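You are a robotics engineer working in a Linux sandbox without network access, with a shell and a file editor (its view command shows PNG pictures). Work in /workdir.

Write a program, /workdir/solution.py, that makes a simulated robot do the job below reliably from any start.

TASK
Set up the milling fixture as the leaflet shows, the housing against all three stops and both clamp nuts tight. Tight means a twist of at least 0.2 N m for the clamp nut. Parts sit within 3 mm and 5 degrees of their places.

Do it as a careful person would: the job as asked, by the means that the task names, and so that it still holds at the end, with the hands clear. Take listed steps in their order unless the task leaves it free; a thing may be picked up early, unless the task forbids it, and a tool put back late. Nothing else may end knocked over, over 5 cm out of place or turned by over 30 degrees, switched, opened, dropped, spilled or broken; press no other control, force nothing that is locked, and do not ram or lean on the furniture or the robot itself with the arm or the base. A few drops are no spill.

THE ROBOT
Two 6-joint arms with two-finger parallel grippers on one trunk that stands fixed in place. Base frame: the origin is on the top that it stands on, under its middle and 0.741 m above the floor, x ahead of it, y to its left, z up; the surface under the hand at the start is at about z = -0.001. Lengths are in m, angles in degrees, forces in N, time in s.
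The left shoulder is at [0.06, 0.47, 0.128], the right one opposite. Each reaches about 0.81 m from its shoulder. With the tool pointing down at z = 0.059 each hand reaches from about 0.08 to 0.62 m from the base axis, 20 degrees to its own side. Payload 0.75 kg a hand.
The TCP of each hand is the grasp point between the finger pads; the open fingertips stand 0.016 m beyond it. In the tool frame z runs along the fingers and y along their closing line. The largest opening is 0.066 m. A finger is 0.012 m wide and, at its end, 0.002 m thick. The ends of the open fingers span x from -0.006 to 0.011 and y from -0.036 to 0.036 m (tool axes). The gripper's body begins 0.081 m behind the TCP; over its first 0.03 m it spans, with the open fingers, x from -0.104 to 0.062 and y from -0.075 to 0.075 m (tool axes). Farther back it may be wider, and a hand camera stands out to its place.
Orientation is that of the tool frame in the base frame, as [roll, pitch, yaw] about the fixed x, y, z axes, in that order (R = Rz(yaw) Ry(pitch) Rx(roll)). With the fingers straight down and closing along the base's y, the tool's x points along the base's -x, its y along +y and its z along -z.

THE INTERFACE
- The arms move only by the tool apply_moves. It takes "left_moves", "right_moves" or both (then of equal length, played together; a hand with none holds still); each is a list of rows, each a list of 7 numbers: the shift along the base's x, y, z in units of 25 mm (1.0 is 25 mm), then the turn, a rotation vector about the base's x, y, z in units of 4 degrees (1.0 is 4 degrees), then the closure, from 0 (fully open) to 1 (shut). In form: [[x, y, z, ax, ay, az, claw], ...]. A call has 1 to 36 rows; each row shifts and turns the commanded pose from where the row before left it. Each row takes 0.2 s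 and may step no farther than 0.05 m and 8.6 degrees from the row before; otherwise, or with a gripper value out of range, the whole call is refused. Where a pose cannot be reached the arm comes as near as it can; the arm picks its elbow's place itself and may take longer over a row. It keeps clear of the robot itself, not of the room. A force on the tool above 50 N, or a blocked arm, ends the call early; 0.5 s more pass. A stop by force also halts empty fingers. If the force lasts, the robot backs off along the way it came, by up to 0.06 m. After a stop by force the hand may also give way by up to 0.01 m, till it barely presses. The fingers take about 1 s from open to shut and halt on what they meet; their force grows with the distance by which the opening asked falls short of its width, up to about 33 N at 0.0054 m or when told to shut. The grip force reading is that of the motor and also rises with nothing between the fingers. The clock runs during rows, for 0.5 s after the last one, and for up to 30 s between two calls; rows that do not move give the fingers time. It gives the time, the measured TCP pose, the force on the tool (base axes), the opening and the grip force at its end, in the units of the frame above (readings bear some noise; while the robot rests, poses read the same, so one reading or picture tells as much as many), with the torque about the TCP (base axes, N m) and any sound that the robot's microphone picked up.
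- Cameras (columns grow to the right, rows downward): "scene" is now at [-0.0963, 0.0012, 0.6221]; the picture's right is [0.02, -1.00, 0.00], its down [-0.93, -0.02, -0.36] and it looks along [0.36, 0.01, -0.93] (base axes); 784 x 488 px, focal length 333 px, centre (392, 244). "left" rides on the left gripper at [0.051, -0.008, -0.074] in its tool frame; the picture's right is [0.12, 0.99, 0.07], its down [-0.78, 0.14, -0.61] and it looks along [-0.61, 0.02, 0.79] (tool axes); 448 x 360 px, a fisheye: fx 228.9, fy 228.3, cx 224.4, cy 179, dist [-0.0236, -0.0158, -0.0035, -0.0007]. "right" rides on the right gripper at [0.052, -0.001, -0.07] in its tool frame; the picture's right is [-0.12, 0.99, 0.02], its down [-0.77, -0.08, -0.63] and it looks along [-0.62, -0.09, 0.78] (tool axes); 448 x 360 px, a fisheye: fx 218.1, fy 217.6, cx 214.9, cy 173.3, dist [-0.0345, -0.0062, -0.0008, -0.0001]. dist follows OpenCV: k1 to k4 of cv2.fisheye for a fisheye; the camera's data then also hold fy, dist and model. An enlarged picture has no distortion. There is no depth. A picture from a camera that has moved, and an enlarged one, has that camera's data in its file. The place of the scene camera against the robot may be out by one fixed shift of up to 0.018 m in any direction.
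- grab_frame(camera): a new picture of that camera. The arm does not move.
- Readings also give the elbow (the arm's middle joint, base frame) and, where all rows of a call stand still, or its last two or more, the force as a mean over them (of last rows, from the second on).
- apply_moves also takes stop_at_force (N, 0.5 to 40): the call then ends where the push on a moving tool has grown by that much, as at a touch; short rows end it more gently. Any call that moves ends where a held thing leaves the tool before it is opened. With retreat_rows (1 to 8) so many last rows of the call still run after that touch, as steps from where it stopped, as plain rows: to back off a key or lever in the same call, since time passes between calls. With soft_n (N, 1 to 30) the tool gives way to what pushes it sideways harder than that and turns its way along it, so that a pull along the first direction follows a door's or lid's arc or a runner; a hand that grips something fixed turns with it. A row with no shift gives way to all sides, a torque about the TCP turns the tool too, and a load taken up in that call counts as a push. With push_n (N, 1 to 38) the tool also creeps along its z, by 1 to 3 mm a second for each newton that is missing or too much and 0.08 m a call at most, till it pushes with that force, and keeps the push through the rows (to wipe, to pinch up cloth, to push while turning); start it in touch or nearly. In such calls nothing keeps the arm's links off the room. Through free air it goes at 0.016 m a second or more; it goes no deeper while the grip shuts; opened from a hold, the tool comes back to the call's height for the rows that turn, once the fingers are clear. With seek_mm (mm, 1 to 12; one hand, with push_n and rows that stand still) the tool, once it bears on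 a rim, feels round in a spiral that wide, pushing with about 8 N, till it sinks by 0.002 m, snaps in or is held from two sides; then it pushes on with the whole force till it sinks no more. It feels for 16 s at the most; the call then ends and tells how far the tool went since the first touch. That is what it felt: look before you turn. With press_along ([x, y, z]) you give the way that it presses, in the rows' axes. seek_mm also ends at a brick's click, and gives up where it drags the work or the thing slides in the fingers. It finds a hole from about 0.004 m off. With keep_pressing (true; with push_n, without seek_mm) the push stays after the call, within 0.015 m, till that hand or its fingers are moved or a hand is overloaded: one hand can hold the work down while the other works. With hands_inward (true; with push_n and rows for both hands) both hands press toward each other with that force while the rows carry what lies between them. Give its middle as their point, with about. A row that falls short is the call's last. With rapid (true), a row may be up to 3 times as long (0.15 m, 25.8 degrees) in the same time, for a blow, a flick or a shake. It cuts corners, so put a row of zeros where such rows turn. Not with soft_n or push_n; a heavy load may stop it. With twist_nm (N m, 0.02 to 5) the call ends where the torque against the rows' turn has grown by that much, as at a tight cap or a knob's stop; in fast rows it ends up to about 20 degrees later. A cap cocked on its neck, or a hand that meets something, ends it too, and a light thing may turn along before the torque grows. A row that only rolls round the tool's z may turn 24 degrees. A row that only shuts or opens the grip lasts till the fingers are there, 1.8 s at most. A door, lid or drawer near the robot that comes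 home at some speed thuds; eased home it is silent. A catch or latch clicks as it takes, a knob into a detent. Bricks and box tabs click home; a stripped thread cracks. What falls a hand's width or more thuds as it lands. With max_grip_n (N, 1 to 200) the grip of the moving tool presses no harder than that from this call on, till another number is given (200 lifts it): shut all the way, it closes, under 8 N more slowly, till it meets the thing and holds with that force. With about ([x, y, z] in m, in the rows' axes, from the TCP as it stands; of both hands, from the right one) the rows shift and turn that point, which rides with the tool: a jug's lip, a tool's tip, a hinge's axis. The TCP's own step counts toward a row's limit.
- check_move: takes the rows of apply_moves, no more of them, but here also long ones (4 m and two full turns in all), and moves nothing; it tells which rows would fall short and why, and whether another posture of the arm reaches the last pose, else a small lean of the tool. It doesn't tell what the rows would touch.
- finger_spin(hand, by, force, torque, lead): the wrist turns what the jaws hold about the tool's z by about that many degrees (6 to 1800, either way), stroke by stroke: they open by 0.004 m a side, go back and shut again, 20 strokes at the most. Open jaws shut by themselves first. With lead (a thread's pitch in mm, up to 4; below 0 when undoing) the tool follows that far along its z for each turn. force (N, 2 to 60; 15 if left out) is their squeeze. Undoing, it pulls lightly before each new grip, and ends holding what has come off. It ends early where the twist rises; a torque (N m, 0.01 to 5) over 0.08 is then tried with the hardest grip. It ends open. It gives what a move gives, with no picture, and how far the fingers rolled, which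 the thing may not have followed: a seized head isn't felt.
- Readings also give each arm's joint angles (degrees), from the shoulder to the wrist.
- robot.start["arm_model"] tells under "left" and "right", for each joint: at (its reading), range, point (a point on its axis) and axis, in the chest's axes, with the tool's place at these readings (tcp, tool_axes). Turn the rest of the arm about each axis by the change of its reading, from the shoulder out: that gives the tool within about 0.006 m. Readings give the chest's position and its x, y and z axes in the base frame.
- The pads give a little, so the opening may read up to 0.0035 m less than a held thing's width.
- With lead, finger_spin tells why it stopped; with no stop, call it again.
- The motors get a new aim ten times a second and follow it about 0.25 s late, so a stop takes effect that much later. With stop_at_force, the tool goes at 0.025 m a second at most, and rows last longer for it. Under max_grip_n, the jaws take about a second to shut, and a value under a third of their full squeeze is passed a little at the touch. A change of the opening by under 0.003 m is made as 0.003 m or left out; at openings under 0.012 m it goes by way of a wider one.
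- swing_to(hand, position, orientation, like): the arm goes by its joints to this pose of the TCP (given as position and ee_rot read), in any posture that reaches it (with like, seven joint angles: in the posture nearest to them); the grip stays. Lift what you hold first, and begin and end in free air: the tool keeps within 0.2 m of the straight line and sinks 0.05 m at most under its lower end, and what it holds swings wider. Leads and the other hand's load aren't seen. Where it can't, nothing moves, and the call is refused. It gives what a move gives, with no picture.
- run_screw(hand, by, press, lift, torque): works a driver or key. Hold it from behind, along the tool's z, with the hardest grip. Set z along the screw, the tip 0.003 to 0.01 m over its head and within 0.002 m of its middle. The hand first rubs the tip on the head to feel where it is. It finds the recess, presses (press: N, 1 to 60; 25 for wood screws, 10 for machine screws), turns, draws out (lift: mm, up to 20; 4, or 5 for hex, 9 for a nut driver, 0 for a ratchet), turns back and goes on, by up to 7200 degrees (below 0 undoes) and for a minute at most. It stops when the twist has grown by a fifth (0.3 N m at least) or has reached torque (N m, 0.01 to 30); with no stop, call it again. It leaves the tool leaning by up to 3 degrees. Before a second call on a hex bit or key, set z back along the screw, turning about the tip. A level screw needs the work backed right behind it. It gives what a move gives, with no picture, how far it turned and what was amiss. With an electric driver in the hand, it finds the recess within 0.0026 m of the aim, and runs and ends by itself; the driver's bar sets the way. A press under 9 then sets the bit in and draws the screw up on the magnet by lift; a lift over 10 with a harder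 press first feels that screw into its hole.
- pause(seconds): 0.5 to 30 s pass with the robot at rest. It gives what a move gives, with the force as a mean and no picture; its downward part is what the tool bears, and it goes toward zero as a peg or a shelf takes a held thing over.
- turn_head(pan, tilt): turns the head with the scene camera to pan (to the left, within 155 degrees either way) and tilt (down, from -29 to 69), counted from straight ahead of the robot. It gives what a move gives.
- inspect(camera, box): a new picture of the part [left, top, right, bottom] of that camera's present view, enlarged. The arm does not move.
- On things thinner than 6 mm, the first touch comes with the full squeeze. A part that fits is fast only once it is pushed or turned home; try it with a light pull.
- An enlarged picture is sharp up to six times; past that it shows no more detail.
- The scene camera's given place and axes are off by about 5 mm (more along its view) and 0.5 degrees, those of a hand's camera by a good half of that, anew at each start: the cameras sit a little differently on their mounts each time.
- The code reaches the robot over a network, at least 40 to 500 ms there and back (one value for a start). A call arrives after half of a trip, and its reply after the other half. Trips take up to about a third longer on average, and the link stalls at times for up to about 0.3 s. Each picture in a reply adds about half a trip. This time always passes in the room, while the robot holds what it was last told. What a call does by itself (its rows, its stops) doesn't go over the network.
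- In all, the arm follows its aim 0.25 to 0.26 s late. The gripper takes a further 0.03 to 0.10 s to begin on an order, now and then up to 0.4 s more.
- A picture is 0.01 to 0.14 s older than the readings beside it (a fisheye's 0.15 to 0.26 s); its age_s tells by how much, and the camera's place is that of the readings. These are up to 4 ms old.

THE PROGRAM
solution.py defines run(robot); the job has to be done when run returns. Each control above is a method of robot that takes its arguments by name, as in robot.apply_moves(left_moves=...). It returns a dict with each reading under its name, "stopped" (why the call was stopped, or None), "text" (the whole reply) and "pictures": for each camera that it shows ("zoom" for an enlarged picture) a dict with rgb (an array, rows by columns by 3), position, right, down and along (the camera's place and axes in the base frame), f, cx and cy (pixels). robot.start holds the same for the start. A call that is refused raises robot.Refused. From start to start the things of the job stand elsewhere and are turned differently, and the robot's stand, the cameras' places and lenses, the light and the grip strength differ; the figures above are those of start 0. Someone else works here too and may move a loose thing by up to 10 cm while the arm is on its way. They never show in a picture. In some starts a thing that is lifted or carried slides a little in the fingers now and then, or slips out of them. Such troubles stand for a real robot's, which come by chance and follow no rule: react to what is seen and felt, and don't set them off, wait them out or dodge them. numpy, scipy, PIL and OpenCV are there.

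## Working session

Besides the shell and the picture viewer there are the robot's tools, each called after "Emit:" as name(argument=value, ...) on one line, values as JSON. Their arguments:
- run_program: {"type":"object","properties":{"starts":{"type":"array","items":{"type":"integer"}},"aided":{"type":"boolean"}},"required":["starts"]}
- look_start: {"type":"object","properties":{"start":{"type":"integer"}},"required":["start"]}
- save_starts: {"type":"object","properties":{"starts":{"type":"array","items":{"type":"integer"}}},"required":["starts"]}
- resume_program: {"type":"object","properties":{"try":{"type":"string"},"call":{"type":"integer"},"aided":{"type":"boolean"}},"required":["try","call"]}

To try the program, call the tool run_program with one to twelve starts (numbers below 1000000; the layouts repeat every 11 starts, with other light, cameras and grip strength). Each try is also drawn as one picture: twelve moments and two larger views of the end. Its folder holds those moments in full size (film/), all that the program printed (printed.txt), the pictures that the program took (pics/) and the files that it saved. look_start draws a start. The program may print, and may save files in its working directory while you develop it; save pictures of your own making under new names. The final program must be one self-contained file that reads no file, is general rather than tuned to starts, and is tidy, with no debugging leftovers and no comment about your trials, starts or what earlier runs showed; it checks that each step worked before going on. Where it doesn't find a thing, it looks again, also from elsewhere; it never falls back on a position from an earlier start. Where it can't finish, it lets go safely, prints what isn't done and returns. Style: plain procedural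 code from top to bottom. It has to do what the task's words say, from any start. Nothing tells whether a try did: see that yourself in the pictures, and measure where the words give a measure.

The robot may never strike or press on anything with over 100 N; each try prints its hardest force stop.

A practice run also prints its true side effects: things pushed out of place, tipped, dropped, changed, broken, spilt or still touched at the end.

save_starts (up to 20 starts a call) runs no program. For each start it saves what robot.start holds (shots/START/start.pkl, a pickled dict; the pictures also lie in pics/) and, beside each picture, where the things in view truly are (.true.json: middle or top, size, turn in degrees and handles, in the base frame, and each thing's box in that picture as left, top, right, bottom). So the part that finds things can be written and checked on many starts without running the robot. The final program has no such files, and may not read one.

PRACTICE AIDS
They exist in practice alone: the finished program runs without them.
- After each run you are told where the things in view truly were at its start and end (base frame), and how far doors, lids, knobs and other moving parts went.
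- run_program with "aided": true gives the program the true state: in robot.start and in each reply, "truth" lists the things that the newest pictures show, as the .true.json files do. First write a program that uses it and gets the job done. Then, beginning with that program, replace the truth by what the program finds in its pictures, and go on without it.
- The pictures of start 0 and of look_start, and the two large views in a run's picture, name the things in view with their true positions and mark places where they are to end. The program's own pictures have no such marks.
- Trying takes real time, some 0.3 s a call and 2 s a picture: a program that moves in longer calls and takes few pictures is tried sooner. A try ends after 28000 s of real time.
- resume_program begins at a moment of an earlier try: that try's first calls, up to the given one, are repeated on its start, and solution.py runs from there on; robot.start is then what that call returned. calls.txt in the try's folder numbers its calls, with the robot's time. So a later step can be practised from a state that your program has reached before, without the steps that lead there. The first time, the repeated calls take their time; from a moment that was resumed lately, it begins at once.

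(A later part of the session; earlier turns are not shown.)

```bash
cd /workdir && cat src/d_cam.py src/e_match.py src/f_world.py src/g_calib.py
```

```text
# ---------------------------------------------------------------- pictures

def project(view, points):
    """Pixels of base-frame points in a view."""
    X = apply(inv(view["pose"]), points)
    return X[..., :2] / np.maximum(X[..., 2:], 1e-3) * view["f"] + [view["cx"] - .5, view["cy"] - .5]


def rays(view, pixels):
    xy = (np.asarray(pixels, float) - [view["cx"] - .5, view["cy"] - .5]) / view["f"]
    return np.concatenate([xy, np.ones_like(xy[..., :1])], -1) @ view["pose"][:3, :3].T


def sample(image, pixels):
    pixels = np.clip(pixels, -9, 9999).astype(np.float32)
    return cv2.remap(image, pixels[..., 0], pixels[..., 1], cv2.INTER_LINEAR, borderMode=cv2.BORDER_REPLICATE)


def in_picture(view, pixels, margin=2):
    return ((pixels >= margin) & (pixels <= np.array(view["rgb"].shape[1::-1]) - 1 - margin)).all(-1)


def enlarge(robot, camera, lens, points):
    """An enlarged picture that holds the given points of the camera's own frame."""
    radius = norm(points[:, :2], axis=1, keepdims=True) + 1e-9
    angle = np.minimum(np.arctan2(radius, points[:, 2:]), 1.4)
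    if "dist" in lens:
        spread = angle * (1 + sum(k * angle ** (2 * i + 2) for i, k in enumerate(lens["dist"])))
    else:
        spread = np.tan(angle)
    pixels = points[:, :2] / radius * spread * lens["f"] + [lens["cx"], lens["cy"]]
    size = np.array(lens["rgb"].shape[1::-1])
    low = np.clip(pixels.min(0), 0, size - 24)
    high = np.clip(pixels.max(0) + 1, low + 24, size)
    view = dict(robot.inspect(camera=camera, box=[int(v) for v in (*low, *high)])["pictures"]["zoom"])
    view["tone"] = np.log(view["rgb"].astype(np.float32) + 20)
    return view


def hand_view(arm, points):
    camera = tool_pose(arm) @ camera_seat(arm)
    view = enlarge(arm["robot"], arm["side"], arm["lens"], apply(inv(camera), points))
    arm["joints"] = inverse(arm, given_camera(view) @ inv(arm["mount"]))
    view["pose"] = tool_pose(arm) @ camera_seat(arm)
    view.update(tool=tool_pose(arm), width=arm["width"], read=read_pose(arm["reply"], arm["side"]))  #DBG
    keep_view(view, arm)  #DBG
    return view


def scene_view(job, points):
    view = enlarge(job["robot"], "scene", job["lens"], apply(inv(job["camera"]), points))
    view["pose"] = job["camera"]
    keep_view(view, None)  #DBG
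    return view


def box_corners(low, high):
    return np.array(list(itertools.product(*zip(low, high))), float)


# ---------------------------------------------------------------- the plate's holes as a measuring mark

def dark_spots(view, plate, reach):
    """Hole-sized dark spots in the plane of the plate's top, in the plate's frame."""
    u, v = np.meshgrid(np.arange(-reach[0], reach[0]), np.arange(-reach[1], reach[1]))
    pixels = project(view, apply(plate, np.dstack([u, v, 0 * u])))
    flat = cv2.GaussianBlur(sample(view["tone"].mean(2), pixels), (0, 0), .8)
    around = np.sort([np.roll(flat, np.round(rot_z(a)[:2, 0] * 9).astype(int), (0, 1)) for a in range(0, 360, 30)], 0)
    score = cv2.GaussianBlur(around[:3].mean(0) - cv2.GaussianBlur(flat, (0, 0), 2), (0, 0), 1.2)
    peaks = (score == ndimage.maximum_filter(score, 9)) & (score > .08) & in_picture(view, pixels)
    return (u[peaks] + 1j * v[peaks])[np.argsort(-score[peaks])[:40]]


def match_holes(view, plate, reach, turn):
    """Pair dark spots with the hole pattern, turned by no more than the given angle. Gives holes and pixels."""
    spots, holes = dark_spots(view, plate, reach), HOLES[:, 0] + 1j * HOLES[:, 1]
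    first, second = np.nonzero(~np.eye(len(spots), dtype=bool))
    best = 0, np.zeros((0, 3)), np.zeros((0, 2))
    for a, b in itertools.combinations(holes, 2):
        factor = (spots[first] - spots[second]) / (a - b)
        fits = (np.abs(np.log(np.abs(factor))) < .2) & (np.abs(np.angle(factor)) <= turn * DEG)
        if abs(a - b) < 60 or not fits.any():
            continue
        gaps = np.abs((factor[fits, None] * (holes - a) + spots[first[fits], None])[:, :, None] - spots)
        votes = np.exp(-(gaps.min(2) / 4) ** 2).sum(1)
        if votes.max() > best[0]:
            gaps = gaps[votes.argmax()]
            seen = spots[gaps.argmin(1)[gaps.min(1) < 6]]
            pixels = project(view, apply(plate, np.c_[seen.real, seen.imag, 0 * seen.real]))
            best = votes.max(), HOLES[gaps.min(1) < 6], pixels
    return best[1:]


def hole_rims(view, plate, window):
    """Fit a circle to each open hole's rim. Gives the holes and the pixels of their middles."""
    grey = view["rgb"].astype(np.float32).mean(2)
    out = np.array([rot_z(a)[:, 0] for a in np.arange(32) * 11.25])
    radii = np.arange(HOLE_RADIUS - window, HOLE_RADIUS + window, .1)
    basis = np.c_[out[:, :2], np.ones(32)]
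    holes, middles = [], []
    for hole in HOLES:
        pixels = project(view, apply(plate, hole + out[:, None] * radii[:, None]))
        if not in_picture(view, pixels).all():
            continue
        steepest = ndimage.gaussian_filter1d(sample(grey, pixels), 3, order=1, mode="nearest").argmax(1)
        weights = usable = (steepest > 0) * (steepest < len(radii) - 1) * 1.0
        for _ in range(5):
            circle = np.linalg.lstsq(basis * weights[:, None], radii[steepest] * weights, rcond=None)[0]
            off = basis @ circle - radii[steepest]
            weights = usable / (1 + (off / .3) ** 2)
        if (np.abs(off) < .6).sum() >= 23 and abs(circle[2] - HOLE_RADIUS) < .7:
            holes.append(hole)
            middles.append(hole + [circle[0], circle[1], 0])
    return np.reshape(holes, (-1, 3)), project(view, apply(plate, np.reshape(middles, (-1, 3))))


def fit_points(view, guess, points, pixels, spread):
    """The pose near the guess that shows the points at the pixels, its covariance and the misfit in pixels."""
    def misfit(x):
        return np.r_[(project(view, apply(guess @ from_vector(x), points)) - pixels).ravel() / .2, x / spread]
    fit = least_squares(misfit, np.zeros(6), loss="soft_l1", f_scale=3)
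    return guess @ from_vector(fit.x), inv(fit.jac.T @ fit.jac), np.median(np.abs(fit.fun[:-6])) * .2


def sight_plate(view, plate, scale, reach=(220, 150), turn=20):
    """The camera's pose in the frame of the nominal-size plate, with its covariance; None if it isn't seen."""
    view = dict(view, pose=resized(inv(plate) @ view["pose"], 1 / scale))
    loose = np.array([300, 300, 100, 8, 8, 200])
    holes, pixels = match_holes(view, pose(), reach, turn)
    if len(holes) < 6:
        return None
    sight = rays(view, pixels)
    flat = view["pose"][:2, 3] - sight[:, :2] * view["pose"][2, 3] / sight[:, 2:]
    factor, middle = np.polyfit(holes[:, :2] @ [1, 1j], flat @ [1, 1j], 1)
    found = pose([middle.real, middle.imag, 0], rot_z(np.angle(factor) / DEG))
    for window in (3, 2):
        found = fit_points(view, found, holes, pixels, loose)[0]
        holes, pixels = hole_rims(view, found, window)
        if len(holes) < 6:
            return None
    found, covariance, misfit = fit_points(view, found, holes, pixels, loose)
    return (inv(found) @ view["pose"], covariance) if misfit < .3 else None


def resized(T, factor):
    return pose(T[:3, 3] * factor, T[:3, :3])
# ---------------------------------------------------------------- matching shapes to pictures

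def hidden(points, eye, bodies):
    """Which points lie behind one of the bodies, each a pair of solids and their frame."""
    covered = np.zeros(len(points), bool)
    for solids, frame in bodies:
        back = inv(frame)
        origin = apply(back, eye)
        sight = apply(back, points) - origin
        for body in solids:
            if not (norm(np.cross(unit(sight), body["middle"] - origin), axis=1) < body["radius"]).any():
                continue
            rate = sight @ body["normals"].T + 1e-9
            crossing = (body["offsets"] - .15 - body["normals"] @ origin) / rate
            enter, leave = np.where(rate < 0, crossing, 0).max(1), np.where(rate > 0, crossing, 1).min(1)
            covered |= np.maximum(enter, 0) < np.minimum(leave, 1)
    return covered


def seen_edges(view, form, frame, others=()):
    """The rows of a shape's edge points that show in a view, and which of them are on its outline."""
    eye = view["pose"][:3, 3]
    edges = form["edges"]
    sight = unit(apply(inv(frame), eye) - edges[:, :3])
    first, second = (sight * edges[:, 6:9]).sum(1), (sight * edges[:, 9:]).sum(1)
    crease = ((edges[:, 6:9] * edges[:, 9:]).sum(1) < .95) & (np.minimum(first, second) > .1)
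    outline = (first > 0) != (second > 0)
    edges, outline = edges[crease | outline], outline[crease | outline]
    free = ~hidden(apply(frame, edges[:, :3]), eye, [(form["solids"], frame), *others])
    return edges[free], outline[free]


def edge_pixels(view, edges, frame):
    """Pixels of edge points and the unit normals of the edges in the picture."""
    pixels = project(view, apply(frame, edges[:, :3]))
    along = unit(project(view, apply(frame, edges[:, :3] + .1 * edges[:, 3:6])) - pixels)
    return pixels, along[:, ::-1] * [1, -1]


def pixels_per_mm(view, point):
    return view["f"] / max(apply(inv(view["pose"]), point)[2], 1)


def gradients(view, blur):
    """Steps of brightness and hue across and down the picture."""
    key = ("gradients", round(blur * 4))
    if key not in view:
        blur = key[1] / 4
        mixed = view["tone"] @ np.float32([[1 / 3, 1.4, 0], [1 / 3, -1.4, 1], [1 / 3, 0, -1]])
        smooth = cv2.GaussianBlur(mixed, (0, 0), blur) * np.float32(np.hypot(blur, 1) * 2.5 / 8)
        view[key] = cv2.Sobel(smooth, -1, 1, 0), cv2.Sobel(smooth, -1, 0, 1)
    return view[key]


def edge_strength(across, down, normal_x, normal_y):
    """The step across an edge of the given normal, and how surely that is such an edge, from 0 to 1."""
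    step = ((across * normal_x + down * normal_y) ** 2).sum(-1)
    whole = (across ** 2 + down ** 2).sum(-1) + 1e-9
    return np.sqrt(step), step / (step + .12 ** 2) * (step / whole) ** 4


def nearest_edges(view, pixels, normals, window, blur):
    """For each edge point the offset to the likeliest edge along its normal, and that edge's strength."""
    offsets = np.linspace(-window, window, 2 * int(window / .5) + 3)
    spots = pixels[:, None] + normals[:, None] * offsets[:, None]
    step, strength = edge_strength(*(sample(g, spots) for g in gradients(view, blur)), *normals.T[:, :, None, None])
    left, middle, right = step[:, :-2], step[:, 1:-1], step[:, 2:]
    strength = strength[:, 1:-1] * (middle > left) * (middle >= right)
    pick = np.arange(len(pixels)), (strength * middle ** .3 * np.exp(-(offsets[1:-1] / window) ** 2)).argmax(1)
    between = (left - right)[pick] / np.minimum(2 * (left - 2 * middle + right)[pick], -1e-6)
    return offsets[1:-1][pick[1]] + np.clip(between, -1, 1) * (offsets[1] - offsets[0]), strength[pick]


def refine(sights, form, guess, scale, freedom, window):
    """Fit a shape's edges to pairs of a view and the bodies that may hide it.

    The columns of freedom are the shifts and turns, in the shape's frame, that are to be expected.
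    Gives the pose and the share of its edges that the pictures bear out.
    """
    x, score = np.zeros(freedom.shape[1]), 0.0
    for reach in (window, window, window * .6, window * .4, 0, 0):
        T = guess @ from_vector(freedom @ x)
        terms = []
        for view, others in sights:
            edges, outline = seen_edges(view, form, scaled(T, scale), others)
            pixels, normals = edge_pixels(view, edges, scaled(T, scale))
            inside = in_picture(view, pixels, 3)
            if inside.sum() < 12:
                continue
            edges, outline, pixels, normals = edges[inside], outline[inside], pixels[inside], normals[inside]
            zoom = pixels_per_mm(view, apply(T, edges[:, :3].mean(0) * scale))
            fine = max(.9, .3 * zoom)
            span = max(reach * zoom, 2 * fine)
            offsets, strength = nearest_edges(view, pixels, normals, span, max(.7, .14 * zoom))
            slopes = [((project(view, apply(guess @ from_vector(freedom @ (x + dx)), edges[:, :3] * scale)) - pixels)
                       * normals).sum(1) / .01 for dx in np.eye(len(x)) * .01]
            terms.append(np.c_[np.transpose(slopes) / fine, offsets / fine, strength, np.where(outline, 1, .4),
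                               np.full(len(pixels), .35 * span / fine)])
        if not terms:
            return T, 0.0
        terms = np.concatenate(terms)
        slopes, (offsets, strength, worth, limit) = terms[:, :-4], terms[:, -4:].T
        change = np.zeros(len(x))
        for _ in range(6):
            weights = strength * worth / (1 + ((slopes @ change - offsets) / limit) ** 2) ** 2 * .5
            change = np.linalg.solve((slopes.T * weights) @ slopes + np.eye(len(x)), (slopes.T * weights) @ offsets - x)
        x += change
        score = np.average(strength * np.exp(-(slopes @ change - offsets) ** 2 / 2), weights=worth)
    return guess @ from_vector(freedom @ x), score


def edge_maps(view, shrink):
    """Widened edge strengths for eight directions in the picture made smaller."""
    key = ("maps", shrink)
    if key not in view:
        across, down = (cv2.resize(g, None, fx=1 / shrink, fy=1 / shrink, interpolation=cv2.INTER_LINEAR)
                        for g in gradients(view, .7 * shrink))
        maps = [edge_strength(across, down, *np.float32(rot_z(22.5 * i)[:2, 0]))[1] for i in range(8)]
        view[key] = np.array([np.pad(cv2.blur(cv2.dilate(m, np.ones((3, 3))), (3, 3)) - .7 * cv2.blur(m, (13, 13)), 1)
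                              for m in maps])
    return view[key]


def sweep(view, form, frame, others, shifts, cell):
    """Rough scores of a shape at many shifts from its frame."""
    edges, outline = seen_edges(view, form, frame, others)
    edges = np.concatenate([edges[outline], edges[~outline][::2]])
    if len(edges) < 12:
        return np.zeros(len(shifts))
    edges = edges[np.linspace(0, len(edges) - 1, min(len(edges), 70)).astype(int)]
    normals = edge_pixels(view, edges, frame)[1]
    direction = np.round(np.arctan2(normals[:, 1], normals[:, 0]) * 8 / np.pi).astype(int) % 8
    shrink = max(1, round(cell * pixels_per_mm(view, frame[:3, 3]) / 2))
    maps = edge_maps(view, shrink)
    pixels = (project(view, apply(frame, edges[:, :3]) + shifts[:, None]) + .5) / shrink + 1
    column, row = np.clip(pixels, 0, np.array(maps.shape[:0:-1]) - 1).astype(int).transpose(2, 0, 1)
    return maps[direction, row, column].mean(1)


def on_a_top(T, spread, turn, height=0.0, tilt=0.0):
    """The freedom of a thing that lies on something: it may slide and turn, and little else."""
    back = T[:3, :3].T
    return np.kron(np.eye(2), back) * [spread, spread, height, tilt, tilt, turn]
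# ---------------------------------------------------------------- what stands where

def bodies(job, without=None):
    """Everything that is known to stand in the room, as pairs of solids and their frame."""
    held = [arm["held"] for arm in job["arms"]]
    things = [thing for thing in job["things"] if not any(thing is other for other in (without, *held))]
    return ([(SHAPES[thing["kind"]]["solids"], scaled(thing["pose"], job["scale"])) for thing in things]
            + job["racks"] + [(SHAPES["plate"]["solids"], scaled(job["plate"], job["scale"])), (MAST, pose())]
            + [(ARM_FOOT, pose(arm["shoulder"] * [1, 1, 0])) for arm in job["arms"]])


def distances(points, solids, frame):
    """About how far each point lies outside a body, up to 30 mm."""
    local, gaps = apply(inv(frame), points), np.full(len(points), 30.0)
    for body in solids:
        near = ((local - body["middle"]) ** 2).sum(1) < (body["radius"] + 30) ** 2
        if near.any():
            gaps[near] = np.minimum(gaps[near], (local[near] @ body["normals"].T - body["offsets"]).max(1))
    return gaps


def lattice(outlines, counts):
    """Points all through a body between oblong outlines."""
    a, b, c = (t.reshape(-1, 1) for t in np.meshgrid(*(np.linspace(0, 1, n) for n in counts)))
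    layers = [o[0] + a * (o[1] - o[0]) + b * (o[3] - o[0]) for o in outlines]
    return np.concatenate([low + c * (high - low) for low, high in zip(layers, layers[1:])])


FINGER_POINTS = np.r_[lattice(FINGER_END, (5, 3, 9)), lattice(FINGER_ROOT, (6, 3, 4))]
HAND_POINTS = np.concatenate([lattice(part, (6, 6, 3)) for part in HAND])


def hand_gaps(job, T, width, around):
    """The room between the hand at T and the table and each body, less a margin that grows behind the fingertips."""
    finger = FINGER_POINTS + [0, width / 2, 0]
    points = np.r_[finger, finger * [1, -1, 1], HAND_POINTS]
    margin, points = .5 + .05 * (FINGERTIPS[2] - points[:, 2]), apply(T, points)
    return np.array([(gaps - margin).min() for gaps in
                     [points[:, 2] - job["table"], apply(inv(job["arms"][1]["wall"]), points)[:, 1] + 15]
                     + [distances(points, *body) for body in around]])


def clearance(job, T, width):
    return hand_gaps(job, T, width, bodies(job)).min()


def seat_pose(job, seat):
    return job["plate"] @ pose(np.array(seat[:3]) * job["scale"], rot_z(seat[3]))


def middle_of(job, thing):
    return apply(thing["pose"], SHAPES[thing["kind"]]["middle"] * job["scale"])
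# ---------------------------------------------------------------- measuring the robot against the plate

# Views of the plate: wrist roll, tilt outward, tilt sideways, distance of the camera.
CALIBRATION_VIEWS = ((0, 35, 0, 300), (-70, 20, 18, 240), (-150, 5, 0, 200), (-75, 0, 0, 190), (0, -5, 0, 190),
                     (75, 0, 0, 190), (150, 5, 0, 200), (70, 20, -18, 240), (0, 5, 0, 290))


def adjust(job):
    """Fit the plate's pose and size and the errors of both arms and all cameras to what has been seen."""
    arms = job["arms"]
    spread = np.r_[50, 50, 8, 20, .08, 11, 11, 12, .6, .6, .6, ERROR_SPREAD, ERROR_SPREAD]

    def unpack(x):
        y = x * spread
        plate = pose([*job["first plate"][:2, 3] + y[:2], PLATE_HEIGHT - 3 + y[2]],
                     rot_z(heading(job["first plate"][:, 0]) + y[3]))
        return plate, 1 + y[4], given_camera(job["lens"]) @ from_vector(y[5:11]), y[11:].reshape(2, -1)

    def misfit(x):
        plate, scale, camera, errors = unpack(x)
        terms = [x, job["sight"][1] @ to_vector(job["sight"][0] @ inv(resized(inv(plate) @ camera, 1 / scale)))]
        for arm, own in zip(arms, errors):
            seat = from_vector(own[18:]) @ arm["mount"]
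            terms += [(apply(seat, tip) - FINGERTIPS) / .25 for tip in arm["fingertips seen"]]
            for q, seen, weight in arm["sights"]:
                expected = resized(inv(plate) @ true_pose(arm, q, own) @ seat, 1 / scale)
                terms.append(weight @ to_vector(seen @ inv(expected)))
        return np.concatenate(terms)

    fit = least_squares(misfit, job.get("fit", np.zeros(len(spread))), max_nfev=5, method="dogbox", x_scale=10)
    job["fit"] = fit.x
    job["plate"], job["scale"], job["camera"], errors = unpack(fit.x)
    job["table"] = job["plate"][2, 3] - PLATE_HEIGHT * job["scale"]
    for arm, own in zip(arms, errors):
        arm["errors"] = own
    DBG["fit"] = fit  #DBG
    log("adjust rms", np.sqrt(np.mean(fit.fun[len(spread):] ** 2)), "max", np.abs(fit.fun[len(spread):]).max(), "plate", job["plate"][:3, 3], heading(job["plate"][:, 0]), "len", job["scale"] * 280, "table", job["table"])  #DBG


def sight_weight(covariance):
    return np.linalg.cholesky(inv(covariance + np.diag([.3, .3, .25, .06, .06, .05]) ** 2)).T


def look_at_plate(job, arm, roll, outward, sideways, distance):
    """Take the hand to one view of the plate and note where its camera truly is."""
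    aim = apply(job["plate"], [-np.sign(arm["shoulder"][1]) * 25, 10, 0])
    turn = rot_z(heading(aim - arm["shoulder"])) @ rot_x(sideways) @ rot_y(180 - outward) @ rot_z(roll)
    gaze = turn @ rot_y(-45 if distance > 250 and outward < 20 else -12)[:, 2]
    goal = pose(aim - gaze * distance - turn @ arm["mount"][:3, 3], turn)
    goal[2, 3] = max(goal[2, 3], 130)
    for _ in range(12):
        if leeway(arm, goal) > 0 and clearance(job, goal, 66) > 15:
            break
        goal = shifted(goal, unit(np.array([250, arm["shoulder"][1] / 2, 200]) - goal[:3, 3]) * 15)
    move(arm, [goal])
    play(arm, [arm["command"]])
    view = hand_view(arm, apply(job["plate"], (HOLES * [1.15, 1.4, 1]) * job["scale"]))
    seen = sight_plate(view, job["plate"], job["scale"])
    trace("calibration view", view["id"], goal[:3, 3], arm["joints"], seen is not None)  #DBG
    if seen:
        arm["sights"].append((arm["joints"], seen[0], sight_weight(seen[1])))


def look_at_fingers(arm):
    """Find the empty fingers in the hand's own picture, which tells how its camera sits."""
    view = dict(hand_view(arm, apply(tool_pose(arm), box_corners((-12, -48, -10), (14, 48, 18)))), pose=arm["mount"])
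    form = shape(fingers(arm["width"], [FINGER_END]))
    form["edges"] = form["edges"][form["edges"][:, 2] > -10]
    edges, outline = seen_edges(view, form, pose())
    form["edges"] = edges[outline]
    shifts = np.array(list(itertools.product(np.arange(-13.5, 14, 1.5), repeat=3)))
    guess = pose(shifts[sweep(view, form, pose(), [], shifts, 1.5).argmax()])
    found, score = refine([(view, [])], form, guess, 1, np.eye(6)[:, :3] * 8, 2)
    log("fingers", arm["side"], -found[:3, 3], score)  #DBG
    if score > .5:
        arm["fingertips seen"].append(apply(inv(arm["mount"]) @ found, FINGERTIPS))
```

```bash
cd /workdir && cat src/h_survey.py src/i_plan.py src/j_look.py
```

```text
# ---------------------------------------------------------------- finding the parts

def tints(view, points):
    if "tints" not in view:
        view["tints"] = cv2.blur(view["tone"], (5, 5)) @ np.float32([[1 / 3, 1, 0], [1 / 3, -1, 1], [1 / 3, 0, -1]])
    column, row = np.clip(project(view, points) + .5, 0, np.array(view["rgb"].shape[1::-1]) - 1).astype(int).T
    return view["tints"][row, column]


def plate_grey(job, view):
    spots = np.array(list(itertools.product(range(-120, 121, 20), (-58, -30, 8, 58), [0])))
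    return np.median(tints(view, apply(job["plate"], spots * job["scale"])), axis=0)


def ground(low, high, cell):
    return np.mgrid[low[0]:high[0]:cell, low[1]:high[1]:cell, 0:1].reshape(3, -1).T


def table_views(job):
    """Enlarged pictures of the table from the head, each with the places that it is to be searched at."""
    views = []
    for x, y in itertools.product((-140, 150), (-620, -207, 207)):
        view = scene_view(job, box_corners((x - 30, y - 30, 0), (x + 320, y + 445, 50)))
        views.append(dict(view, places=ground((x, y), (x + 290, y + 415), 2.5), grey=job["grey"]))
    return views


def search(job, views, kind, rests, around, cell=2.5, most=8):
    """Where a shape may be, in one of the poses that it can rest in. Gives pairs of score and pose, the best first."""
    form, scale = SHAPES[kind], job["scale"]
    rough = []
    for view in views:
        lift = UP * apply(scaled(rests[0], scale), form["middle"])[2]
        free = view["places"][~hidden(view["places"] + lift, view["pose"][:3, 3], around)]
        for rest in rests:
            places = free
            for spot, colour in form["spots"]:
                seen = tints(view, places + apply(scaled(rest, scale), spot)) - view["grey"]
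                places = places[(np.abs(seen - COLOURS[colour][0]) < COLOURS[colour][1]).all(1)]
            patches = places[:, :2] // (60 * cell) @ [100, 1]
            for near in (places[patches == patch] for patch in np.unique(patches)):
                frame = shifted(rest, near.mean(0))
                scores = sweep(view, form, scaled(frame, scale), floor_under(frame), near - near.mean(0), cell)
                rough += [(scores[i], shifted(rest, near[i]), view) for i in np.argsort(-scores)[:40] if scores[i] > .15]
    tried, found = [], []
    for _, T, view in sorted(rough, key=lambda entry: -entry[0]):
        if len(tried) < most and all(norm((T - U)[:3, 3]) > .3 * form["size"] or T[:3, 0] @ U[:3, 0] < .5 for U in tried):
            tried.append(T)
            freedom = on_a_top(T, 2 * cell, 0 if form.get("round") else 5)
            found.append(refine([(view, floor_under(T))], form, T, scale, freedom, 1.5 * cell)[::-1])
    return sorted(found, key=lambda entry: -entry[0])


def floor_under(T):
    """What hides the pegs of a part that stands upright at T."""
    return [(FLOOR, T)] if T[2, 2] > .9 else []


def standing_poses(job, kind):
    form = SHAPES[kind]
    height = job["table"] + form["pegged"] * RACK_HEIGHT * job["scale"]
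    return [pose(UP * height, rot_z(yaw)) for yaw in ([0] if form["round"] else np.arange(0, 360, 7.5))]


def survey(job, views):
    """Add the parts that are not yet accounted for to the known things."""
    def lacking(kind):
        return sum(step[0] == kind for step in STEPS) - sum(thing["kind"] == kind for thing in job["things"])

    around = [body for body in bodies(job) if body[0] is not MAST]
    found = [(score, kind, T) for kind in dict(STEPS) if lacking(kind)
             for score, T in search(job, views, kind, standing_poses(job, kind), around)]
    for score, kind, T in sorted(found, key=lambda entry: -entry[0]):
        thing = {"kind": kind, "pose": T, "seat": None, "done": False}
        free = min(distances([middle_of(job, thing)], *body)[0] for body in bodies(job)) > 3
        if free: trace("survey", kind, score, T[:3, 3], heading(T[:, 0]), lacking(kind))  #DBG
        if score > .3 and lacking(kind) and free:
            job["things"].append(thing)


def find_leaflet(job):
    view = scene_view(job, np.array([(260, -420, 0), (260, 420, 0), (560, -380, 200), (560, 380, 200)]))
    view.update(places=ground((240, -260), (560, 300), 8), grey=job["grey"])
    rests = [pose(UP * job["table"], rot_z(yaw) * size / job["scale"])
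             for yaw in range(-118, -61, 4) for size in np.arange(.91, 1.1, .03)]
    for score, T in search(job, [view], "leaflet", rests, [], 8, 1):
        log("leaflet", score, T[:3, 3], heading(T[:, 0]))  #DBG
        job["things"].append({"kind": "leaflet", "pose": T, "seat": None, "done": True})


def find_wall(job):
    """A wall stands a little beyond the table's right edge. Gives its frame, with y into the room."""
    view = scene_view(job, box_corners((150, -850, 0), (480, -430, 0)))
    x, y = np.mgrid[190:430:8, -800:-490:3]
    warmth = tints(view, np.c_[x.ravel(), y.ravel(), np.full(x.size, job["table"])])[:, 1:].sum(1).reshape(x.shape)
    edge = y[0, ndimage.gaussian_filter1d(warmth, 3, order=1, mode="nearest").argmax(1)]
    slope, offset = theilslopes(edge, x[:, 0])[:2]
    log("wall", offset, slope, np.median(np.abs(edge - offset - slope * x[:, 0])))  #DBG
    return pose((0, min(offset - 45, -590), 0), rot_z(np.arctan(slope) / DEG))


def note_racks(job):
    """The racks lie under the rows of pegged parts."""
    feet = [thing["pose"][:3, 3] for thing in job["things"] if SHAPES[thing["kind"]].get("pegged")]
    for a, b in itertools.combinations(feet, 2):
        length = norm(b - a) / job["scale"]
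        if length < 74:
            frame = scaled(pose(a, rot_z(heading(b - a))), job["scale"])
            job["racks"].append(([cuboid(-34, length + 34, -24, 24, -RACK_HEIGHT, 0, 99)], frame))
# ---------------------------------------------------------------- choosing grips and ways

def lifted_off(job, arm, T, pull):
    """Poses that lead from T up over everything on the table, and by the given distance toward an easy reach."""
    rise = max(0, job["table"] + (150 if arm["held"] else 125) - apply(T, FINGERTIPS)[2])
    straight = rise
    while straight > 0 and leeway(arm, shifted(T, UP * straight)) < 0:
        straight -= 10
    inward = (arm["shoulder"] - T[:3, 3]) * [1, 1, 0]
    return [shifted(T, UP * max(straight, 0)), shifted(T, UP * rise + unit(inward) * np.clip(norm(inward) - 290, -pull, pull))]


def travel(job, arm, goal):
    """Take the hand to a pose by the plainest way that keeps clear of everything."""
    here, around = tool_pose(arm), bodies(job)
    width = max(arm["width"], WIDEST * (1 - arm["claw"]))

    def room(T):
        return min(hand_gaps(job, T, width, around).min(), 10 * leeway(arm, T) + 25)

    enough, best = min(14, room(here) - 1, room(goal) - 1), (-np.inf, None)
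    for pulls in sorted(itertools.product((0, 50, 120, 200), repeat=2), key=sum):
        way = [here, *lifted_off(job, arm, here, pulls[0]), *lifted_off(job, arm, goal, pulls[1])[::-1], goal]
        way = [b for a, b in zip([pose()] + way, way) if np.abs(a - b).max() > .01]
        least = min((room(T) for a, b in zip(way, way[1:]) for T in route(arm, a, b, 30)), default=enough)
        best = max(best, (least, way), key=lambda entry: entry[0])
        if least >= enough:
            break
    if pulls != (0, 0): trace("travel", pulls, best[0], enough)  #DBG
    return move(arm, best[1][1:-1], 40) and move(arm, [goal], 20, rest=2)


def park(job, arm):
    if norm((tool_pose(arm) - parking_pose(arm))[:3, 3]) > 40:
        travel(job, arm, parking_pose(arm))


def grip_pose(job, kind, along, lean):
    """The tool in a part's frame, closing along its y and leaning about that line."""
    height = SHAPES[kind]["grip_height"] * job["scale"] + 5 * np.cos(lean * DEG) + 5 * abs(np.sin(lean * DEG))
    pads = FINGERTIPS * [kind != "nut", 1, 1] - 5 * UP
    return pose((along * job["scale"], 0, height), rot_y(180 + lean)) @ pose(-pads)


def opening(job, kind, spare):
    return min(WIDEST, SHAPES[kind]["width"] * job["scale"] + spare)


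def awkwardness(job, arm, T, width, around):
    """What speaks against working at a tool pose: a stretched or folded arm, and things close to the hand."""
    if min(leeway(arm, T), leeway(arm, shifted(T, UP * 45))) < 0:
        return np.inf
    q, gaps = joints_for(arm, T), hand_gaps(job, T, width, around)
    if gaps.min() < 0:
        return np.inf
    failures = sum(norm(to_vector(inv(T) @ U)) < 25 for U in job["failed"])
    return ((np.maximum(0, 12 - gaps) ** 2).sum() / 25 + (max(0, 55 - q[2]) / 15) ** 2 + (max(0, q[2] - 140) / 6) ** 2
            + (q[5] / 150) ** 4 + (q[3] / 40) ** 2 + 6 * failures)


def holds(job, thing, T, leans):
    """The ways in which either hand can hold a part that is at T."""
    kind, around, ways = thing["kind"], bodies(job, thing), []
    form = SHAPES[kind]
    around = [body for body in around if body[0] is MAST or norm((body[1] - T)[:2, 3]) < 400]
    spins = range(0, 360, 15 if form["round"] else 180)
    for arm, along, lean, spin in itertools.product(job["arms"], form["grips"], leans, spins):
        grip, held = grip_pose(job, kind, along, lean), T
        if form["round"]:
            held = T @ pose(rotation=rot_z(spin))
        elif spin:
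            grip = grip @ pose(2 * FINGERTIPS * [1, 0, 0], rot_z(180))
        cost = awkwardness(job, arm, held @ grip, opening(job, kind, 12), around) + (lean / 22) ** 2 + (along / 12) ** 2
        if cost < np.inf:
            ways.append({"cost": cost, "arm": arm, "pose": held, "grip": grip,
                         "manner": (arm["side"], along, lean, 0 if form["round"] else spin)})
    return ways


def make_way(job, arm):
    for other in job["arms"]:
        if other is not arm:
            park(job, other)


def in_reach(job, hold):
    """Ask the robot, once, whether the arm gets to a hold without meeting its own body."""
    if "in reach" not in hold:
        arm, T = hold["arm"], hold["pose"] @ hold["grip"]
        make_way(job, arm)
        high, above, goal = (joints_for(arm, shifted(T, UP * height)) for height in (60, 40, -4))
        way = [*np.linspace(arm["joints"], high, 5)[1:], above, goal]
        rows = rows_for(arm, [forward(arm, q - sag(q)) for q in way])
        text = arm["robot"].check_move(**{arm["side"] + "_moves": rows})["text"]
        hold["in reach"] = str(len(rows)) not in text.split("(")[0]
        if "short" in text: trace("refused", hold["in reach"], T[:3, 3], joints_for(arm, T).round(), text[26:130])  #DBG
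    return hold["in reach"]


def best_carry(job, starts, ends):
    """The least awkward pair of holds, at the start and at the end, with the same hand and grip."""
    pairs = [(a, b) for a in starts for b in ends if a["manner"] == b["manner"]]
    for a, b in sorted(pairs, key=lambda pair: pair[0]["cost"] + pair[1]["cost"]):
        if in_reach(job, a) and in_reach(job, b):
            return {"cost": a["cost"] + b["cost"], "arm": a["arm"], "grip": a["grip"], "from": a["pose"], "to": b["pose"]}
    return {"cost": np.inf}


def stopovers(job, thing):
    """Seats at which a part can be left for another grip or the other hand."""
    form = SHAPES[thing["kind"]]
    if form["pegged"]:
        seats = [(*hole, 0) for hole in HOLES[10:]] if form["round"] else []
        return [seat for seat in seats if all(other["seat"] != seat for other in job["things"])]
    spots = ground((60, -160), (380, 161), 20) + UP * (job["table"] + 5)
    rim = (spots[:, None] + np.r_[ring(form["size"] / 2 + 10, 0)[::2], [[0, 0, 0]]]).reshape(-1, 3)
    room = np.min([distances(rim, *body) for body in bodies(job)], axis=0).reshape(len(spots), -1).min(1)
    spots = spots[np.argsort(np.abs(spots[:, 1]) / 8 + np.abs(spots[:, 0] - 150) / 20 - room)[:12:3]]
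    return [(x, y, -PLATE_HEIGHT, 0) for x, y, _ in apply(inv(job["plate"]), spots) / job["scale"]]


def plan_carry(job, thing, seat):
    """The next carry that takes a part toward its seat, straight or by a stopover; None if there is none."""
    def all_holds(T, leans=(0, -12, 12, -24, 24, -36, 36)):
        return holds(job, thing, T, leans)

    starts = all_holds(thing["pose"])
    ends = all_holds(seat_pose(job, seat), [0]) if thing["kind"] == "nut" else all_holds(seat_pose(job, seat))
    best = dict(best_carry(job, starts, ends), seat=seat)
    for stop in stopovers(job, thing) if best["cost"] > 30 else []:
        between = all_holds(seat_pose(job, stop))
        first = best_carry(job, starts, between)
        cost = first["cost"] + best_carry(job, between, ends)["cost"]
        if cost < best["cost"]:
            best = dict(first, seat=stop, cost=cost)
    if best["cost"] < np.inf: log("plan", thing["kind"], thing["pose"][:3, 3], "->", np.array(best["seat"]), best["arm"]["side"], "cost", best["cost"], "lean", angle_between(best["grip"][:3, 2], -UP), joints_for(best["arm"], best["from"] @ best["grip"]).round(), joints_for(best["arm"], best["to"] @ best["grip"]).round())  #DBG
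    return best if best["cost"] < np.inf else None
# ---------------------------------------------------------------- close looks from the hand

def own_fingers(arm):
    return fingers(arm["width"], [FINGER_END, FINGER_ROOT]), tool_pose(arm)


def view_of(job, arm, kind, T, margin):
    corners = SHAPES[kind]["corners"] * job["scale"]
    return hand_view(arm, apply(T, box_corners(corners.min(0) - margin, corners.max(0) + margin)))


def look_at(job, arm, thing, reach):
    """Find a part that rests within reach of where it is believed to be, and note its pose. Tells whether it is there."""
    form, scale, T = SHAPES[thing["kind"]], job["scale"], thing["pose"]
    view = view_of(job, arm, thing["kind"], T, reach * .7)
    others = [own_fingers(arm), *floor_under(T), *bodies(job, thing)]
    shifts = ground((-reach, -reach), (reach + .1, reach + .1), 1)
    rough = []
    for turn in [0] if form["round"] else (-8, -4, 0, 4, 8):
        U = pose(T[:3, 3], rot_z(turn) @ T[:3, :3])
        scores = sweep(view, form, scaled(U, scale), others, shifts, 1)
        rough.append((scores.max(), shifted(U, shifts[scores.argmax()])))
    U = max(rough, key=lambda entry: entry[0])[1]
    U, score = refine([(view, others)], form, U, scale, on_a_top(U, 2, 0 if form["round"] else 3, .4), 1.5)
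    log("look", thing["kind"], score, (U - T)[:3, 3], wrapped(heading(U[:, 0]) - heading(T[:, 0])), versus(job, thing["kind"], U))  #DBG
    if score > .35:
        thing["pose"] = U
    return score > .35


def grip_freedom(grip, shifts, turns):
    """The freedom of a part in the fingers, from its spread along and about the tool's axes."""
    axes, pads = grip[:3, :3], apply(grip, FINGERTIPS - 5 * UP)
    return np.block([[axes, np.cross(pads, axes.T).T * DEG], [0 * axes, axes]]) * np.r_[shifts, turns]


def look_at_held(job, arm):
    """See how the part sits in the fingers, as it may have slid. Tells whether it is still there."""
    kind, scale, tool = arm["held"]["kind"], job["scale"], tool_pose(arm)
    form = SHAPES[kind]
    view = view_of(job, arm, kind, tool @ inv(arm["grip"]), 5)
    tool, others = tool_pose(arm), [own_fingers(arm), *bodies(job)]
    twist = 0 if form["round"] else 1
    firm = grip_freedom(arm["grip"], (.4, .3, .15), (.3, .5, twist))
    T, score = refine([(view, others)], form, tool @ inv(arm["grip"]), scale, firm, 1.2)
    shifts = ground((-8, -5), (8.1, 14), 1)[:, [0, 2, 1]] @ tool[:3, :3].T
    rough = []
    for turn in range(-24, 25, 4):
        U = tool @ pose(FINGERTIPS - 5 * UP, rot_y(turn)) @ pose(5 * UP - FINGERTIPS) @ inv(arm["grip"])
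        scores = sweep(view, form, scaled(U, scale), others, shifts, 1)
        rough.append((scores.max(), shifted(U, shifts[scores.argmax()])))
    U = max(rough, key=lambda entry: entry[0])[1]
    U, slid = refine([(view, others)], form, U, scale, grip_freedom(inv(U) @ tool, (1, .4, 2), (.3, 1, twist)), 1.5)
    log("held", score, to_vector(inv(tool) @ T @ arm["grip"]), "loose", slid, to_vector(inv(tool) @ U @ arm["grip"]), versus(job, kind, T), "SLID" * int(slid > score + .07))  #DBG
    if max(score, slid) > .3:
        arm["grip"] = inv(U if slid > score + .07 else T) @ tool
    return max(score, slid) > .3


def set_plate(job, plate):
    for thing in job["things"]:
        if thing["seat"]:
            thing["pose"] = plate @ inv(job["plate"]) @ thing["pose"]
    job["plate"] = plate


def look_at_seat(job, arm, seat):
    """Measure the plate anew from close to a seat. Tells whether it is about where it was."""
    others = [own_fingers(arm)] + [body for body in bodies(job) if body[0] is not SHAPES["plate"]["solids"]]
    if arm["held"]:
        others.append((SHAPES[arm["held"]["kind"]]["solids"], scaled(tool_pose(arm) @ inv(arm["grip"]), job["scale"])))
    view = hand_view(arm, apply(job["plate"], ring(95, 0, *seat[:2]) * job["scale"]))
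    plate, score = refine([(view, others)], SHAPES["plate"], job["plate"], job["scale"], on_a_top(job["plate"], 2, .5, .5), 3)
    log("plate", score, (plate - job["plate"])[:3, 3], heading(plate[:, 0]) - heading(job["plate"][:, 0]), "z", plate[2, 3] - job["table"] - 22 * job["scale"])  #DBG
    if score > .35:
        set_plate(job, plate)
    return score > .35
```

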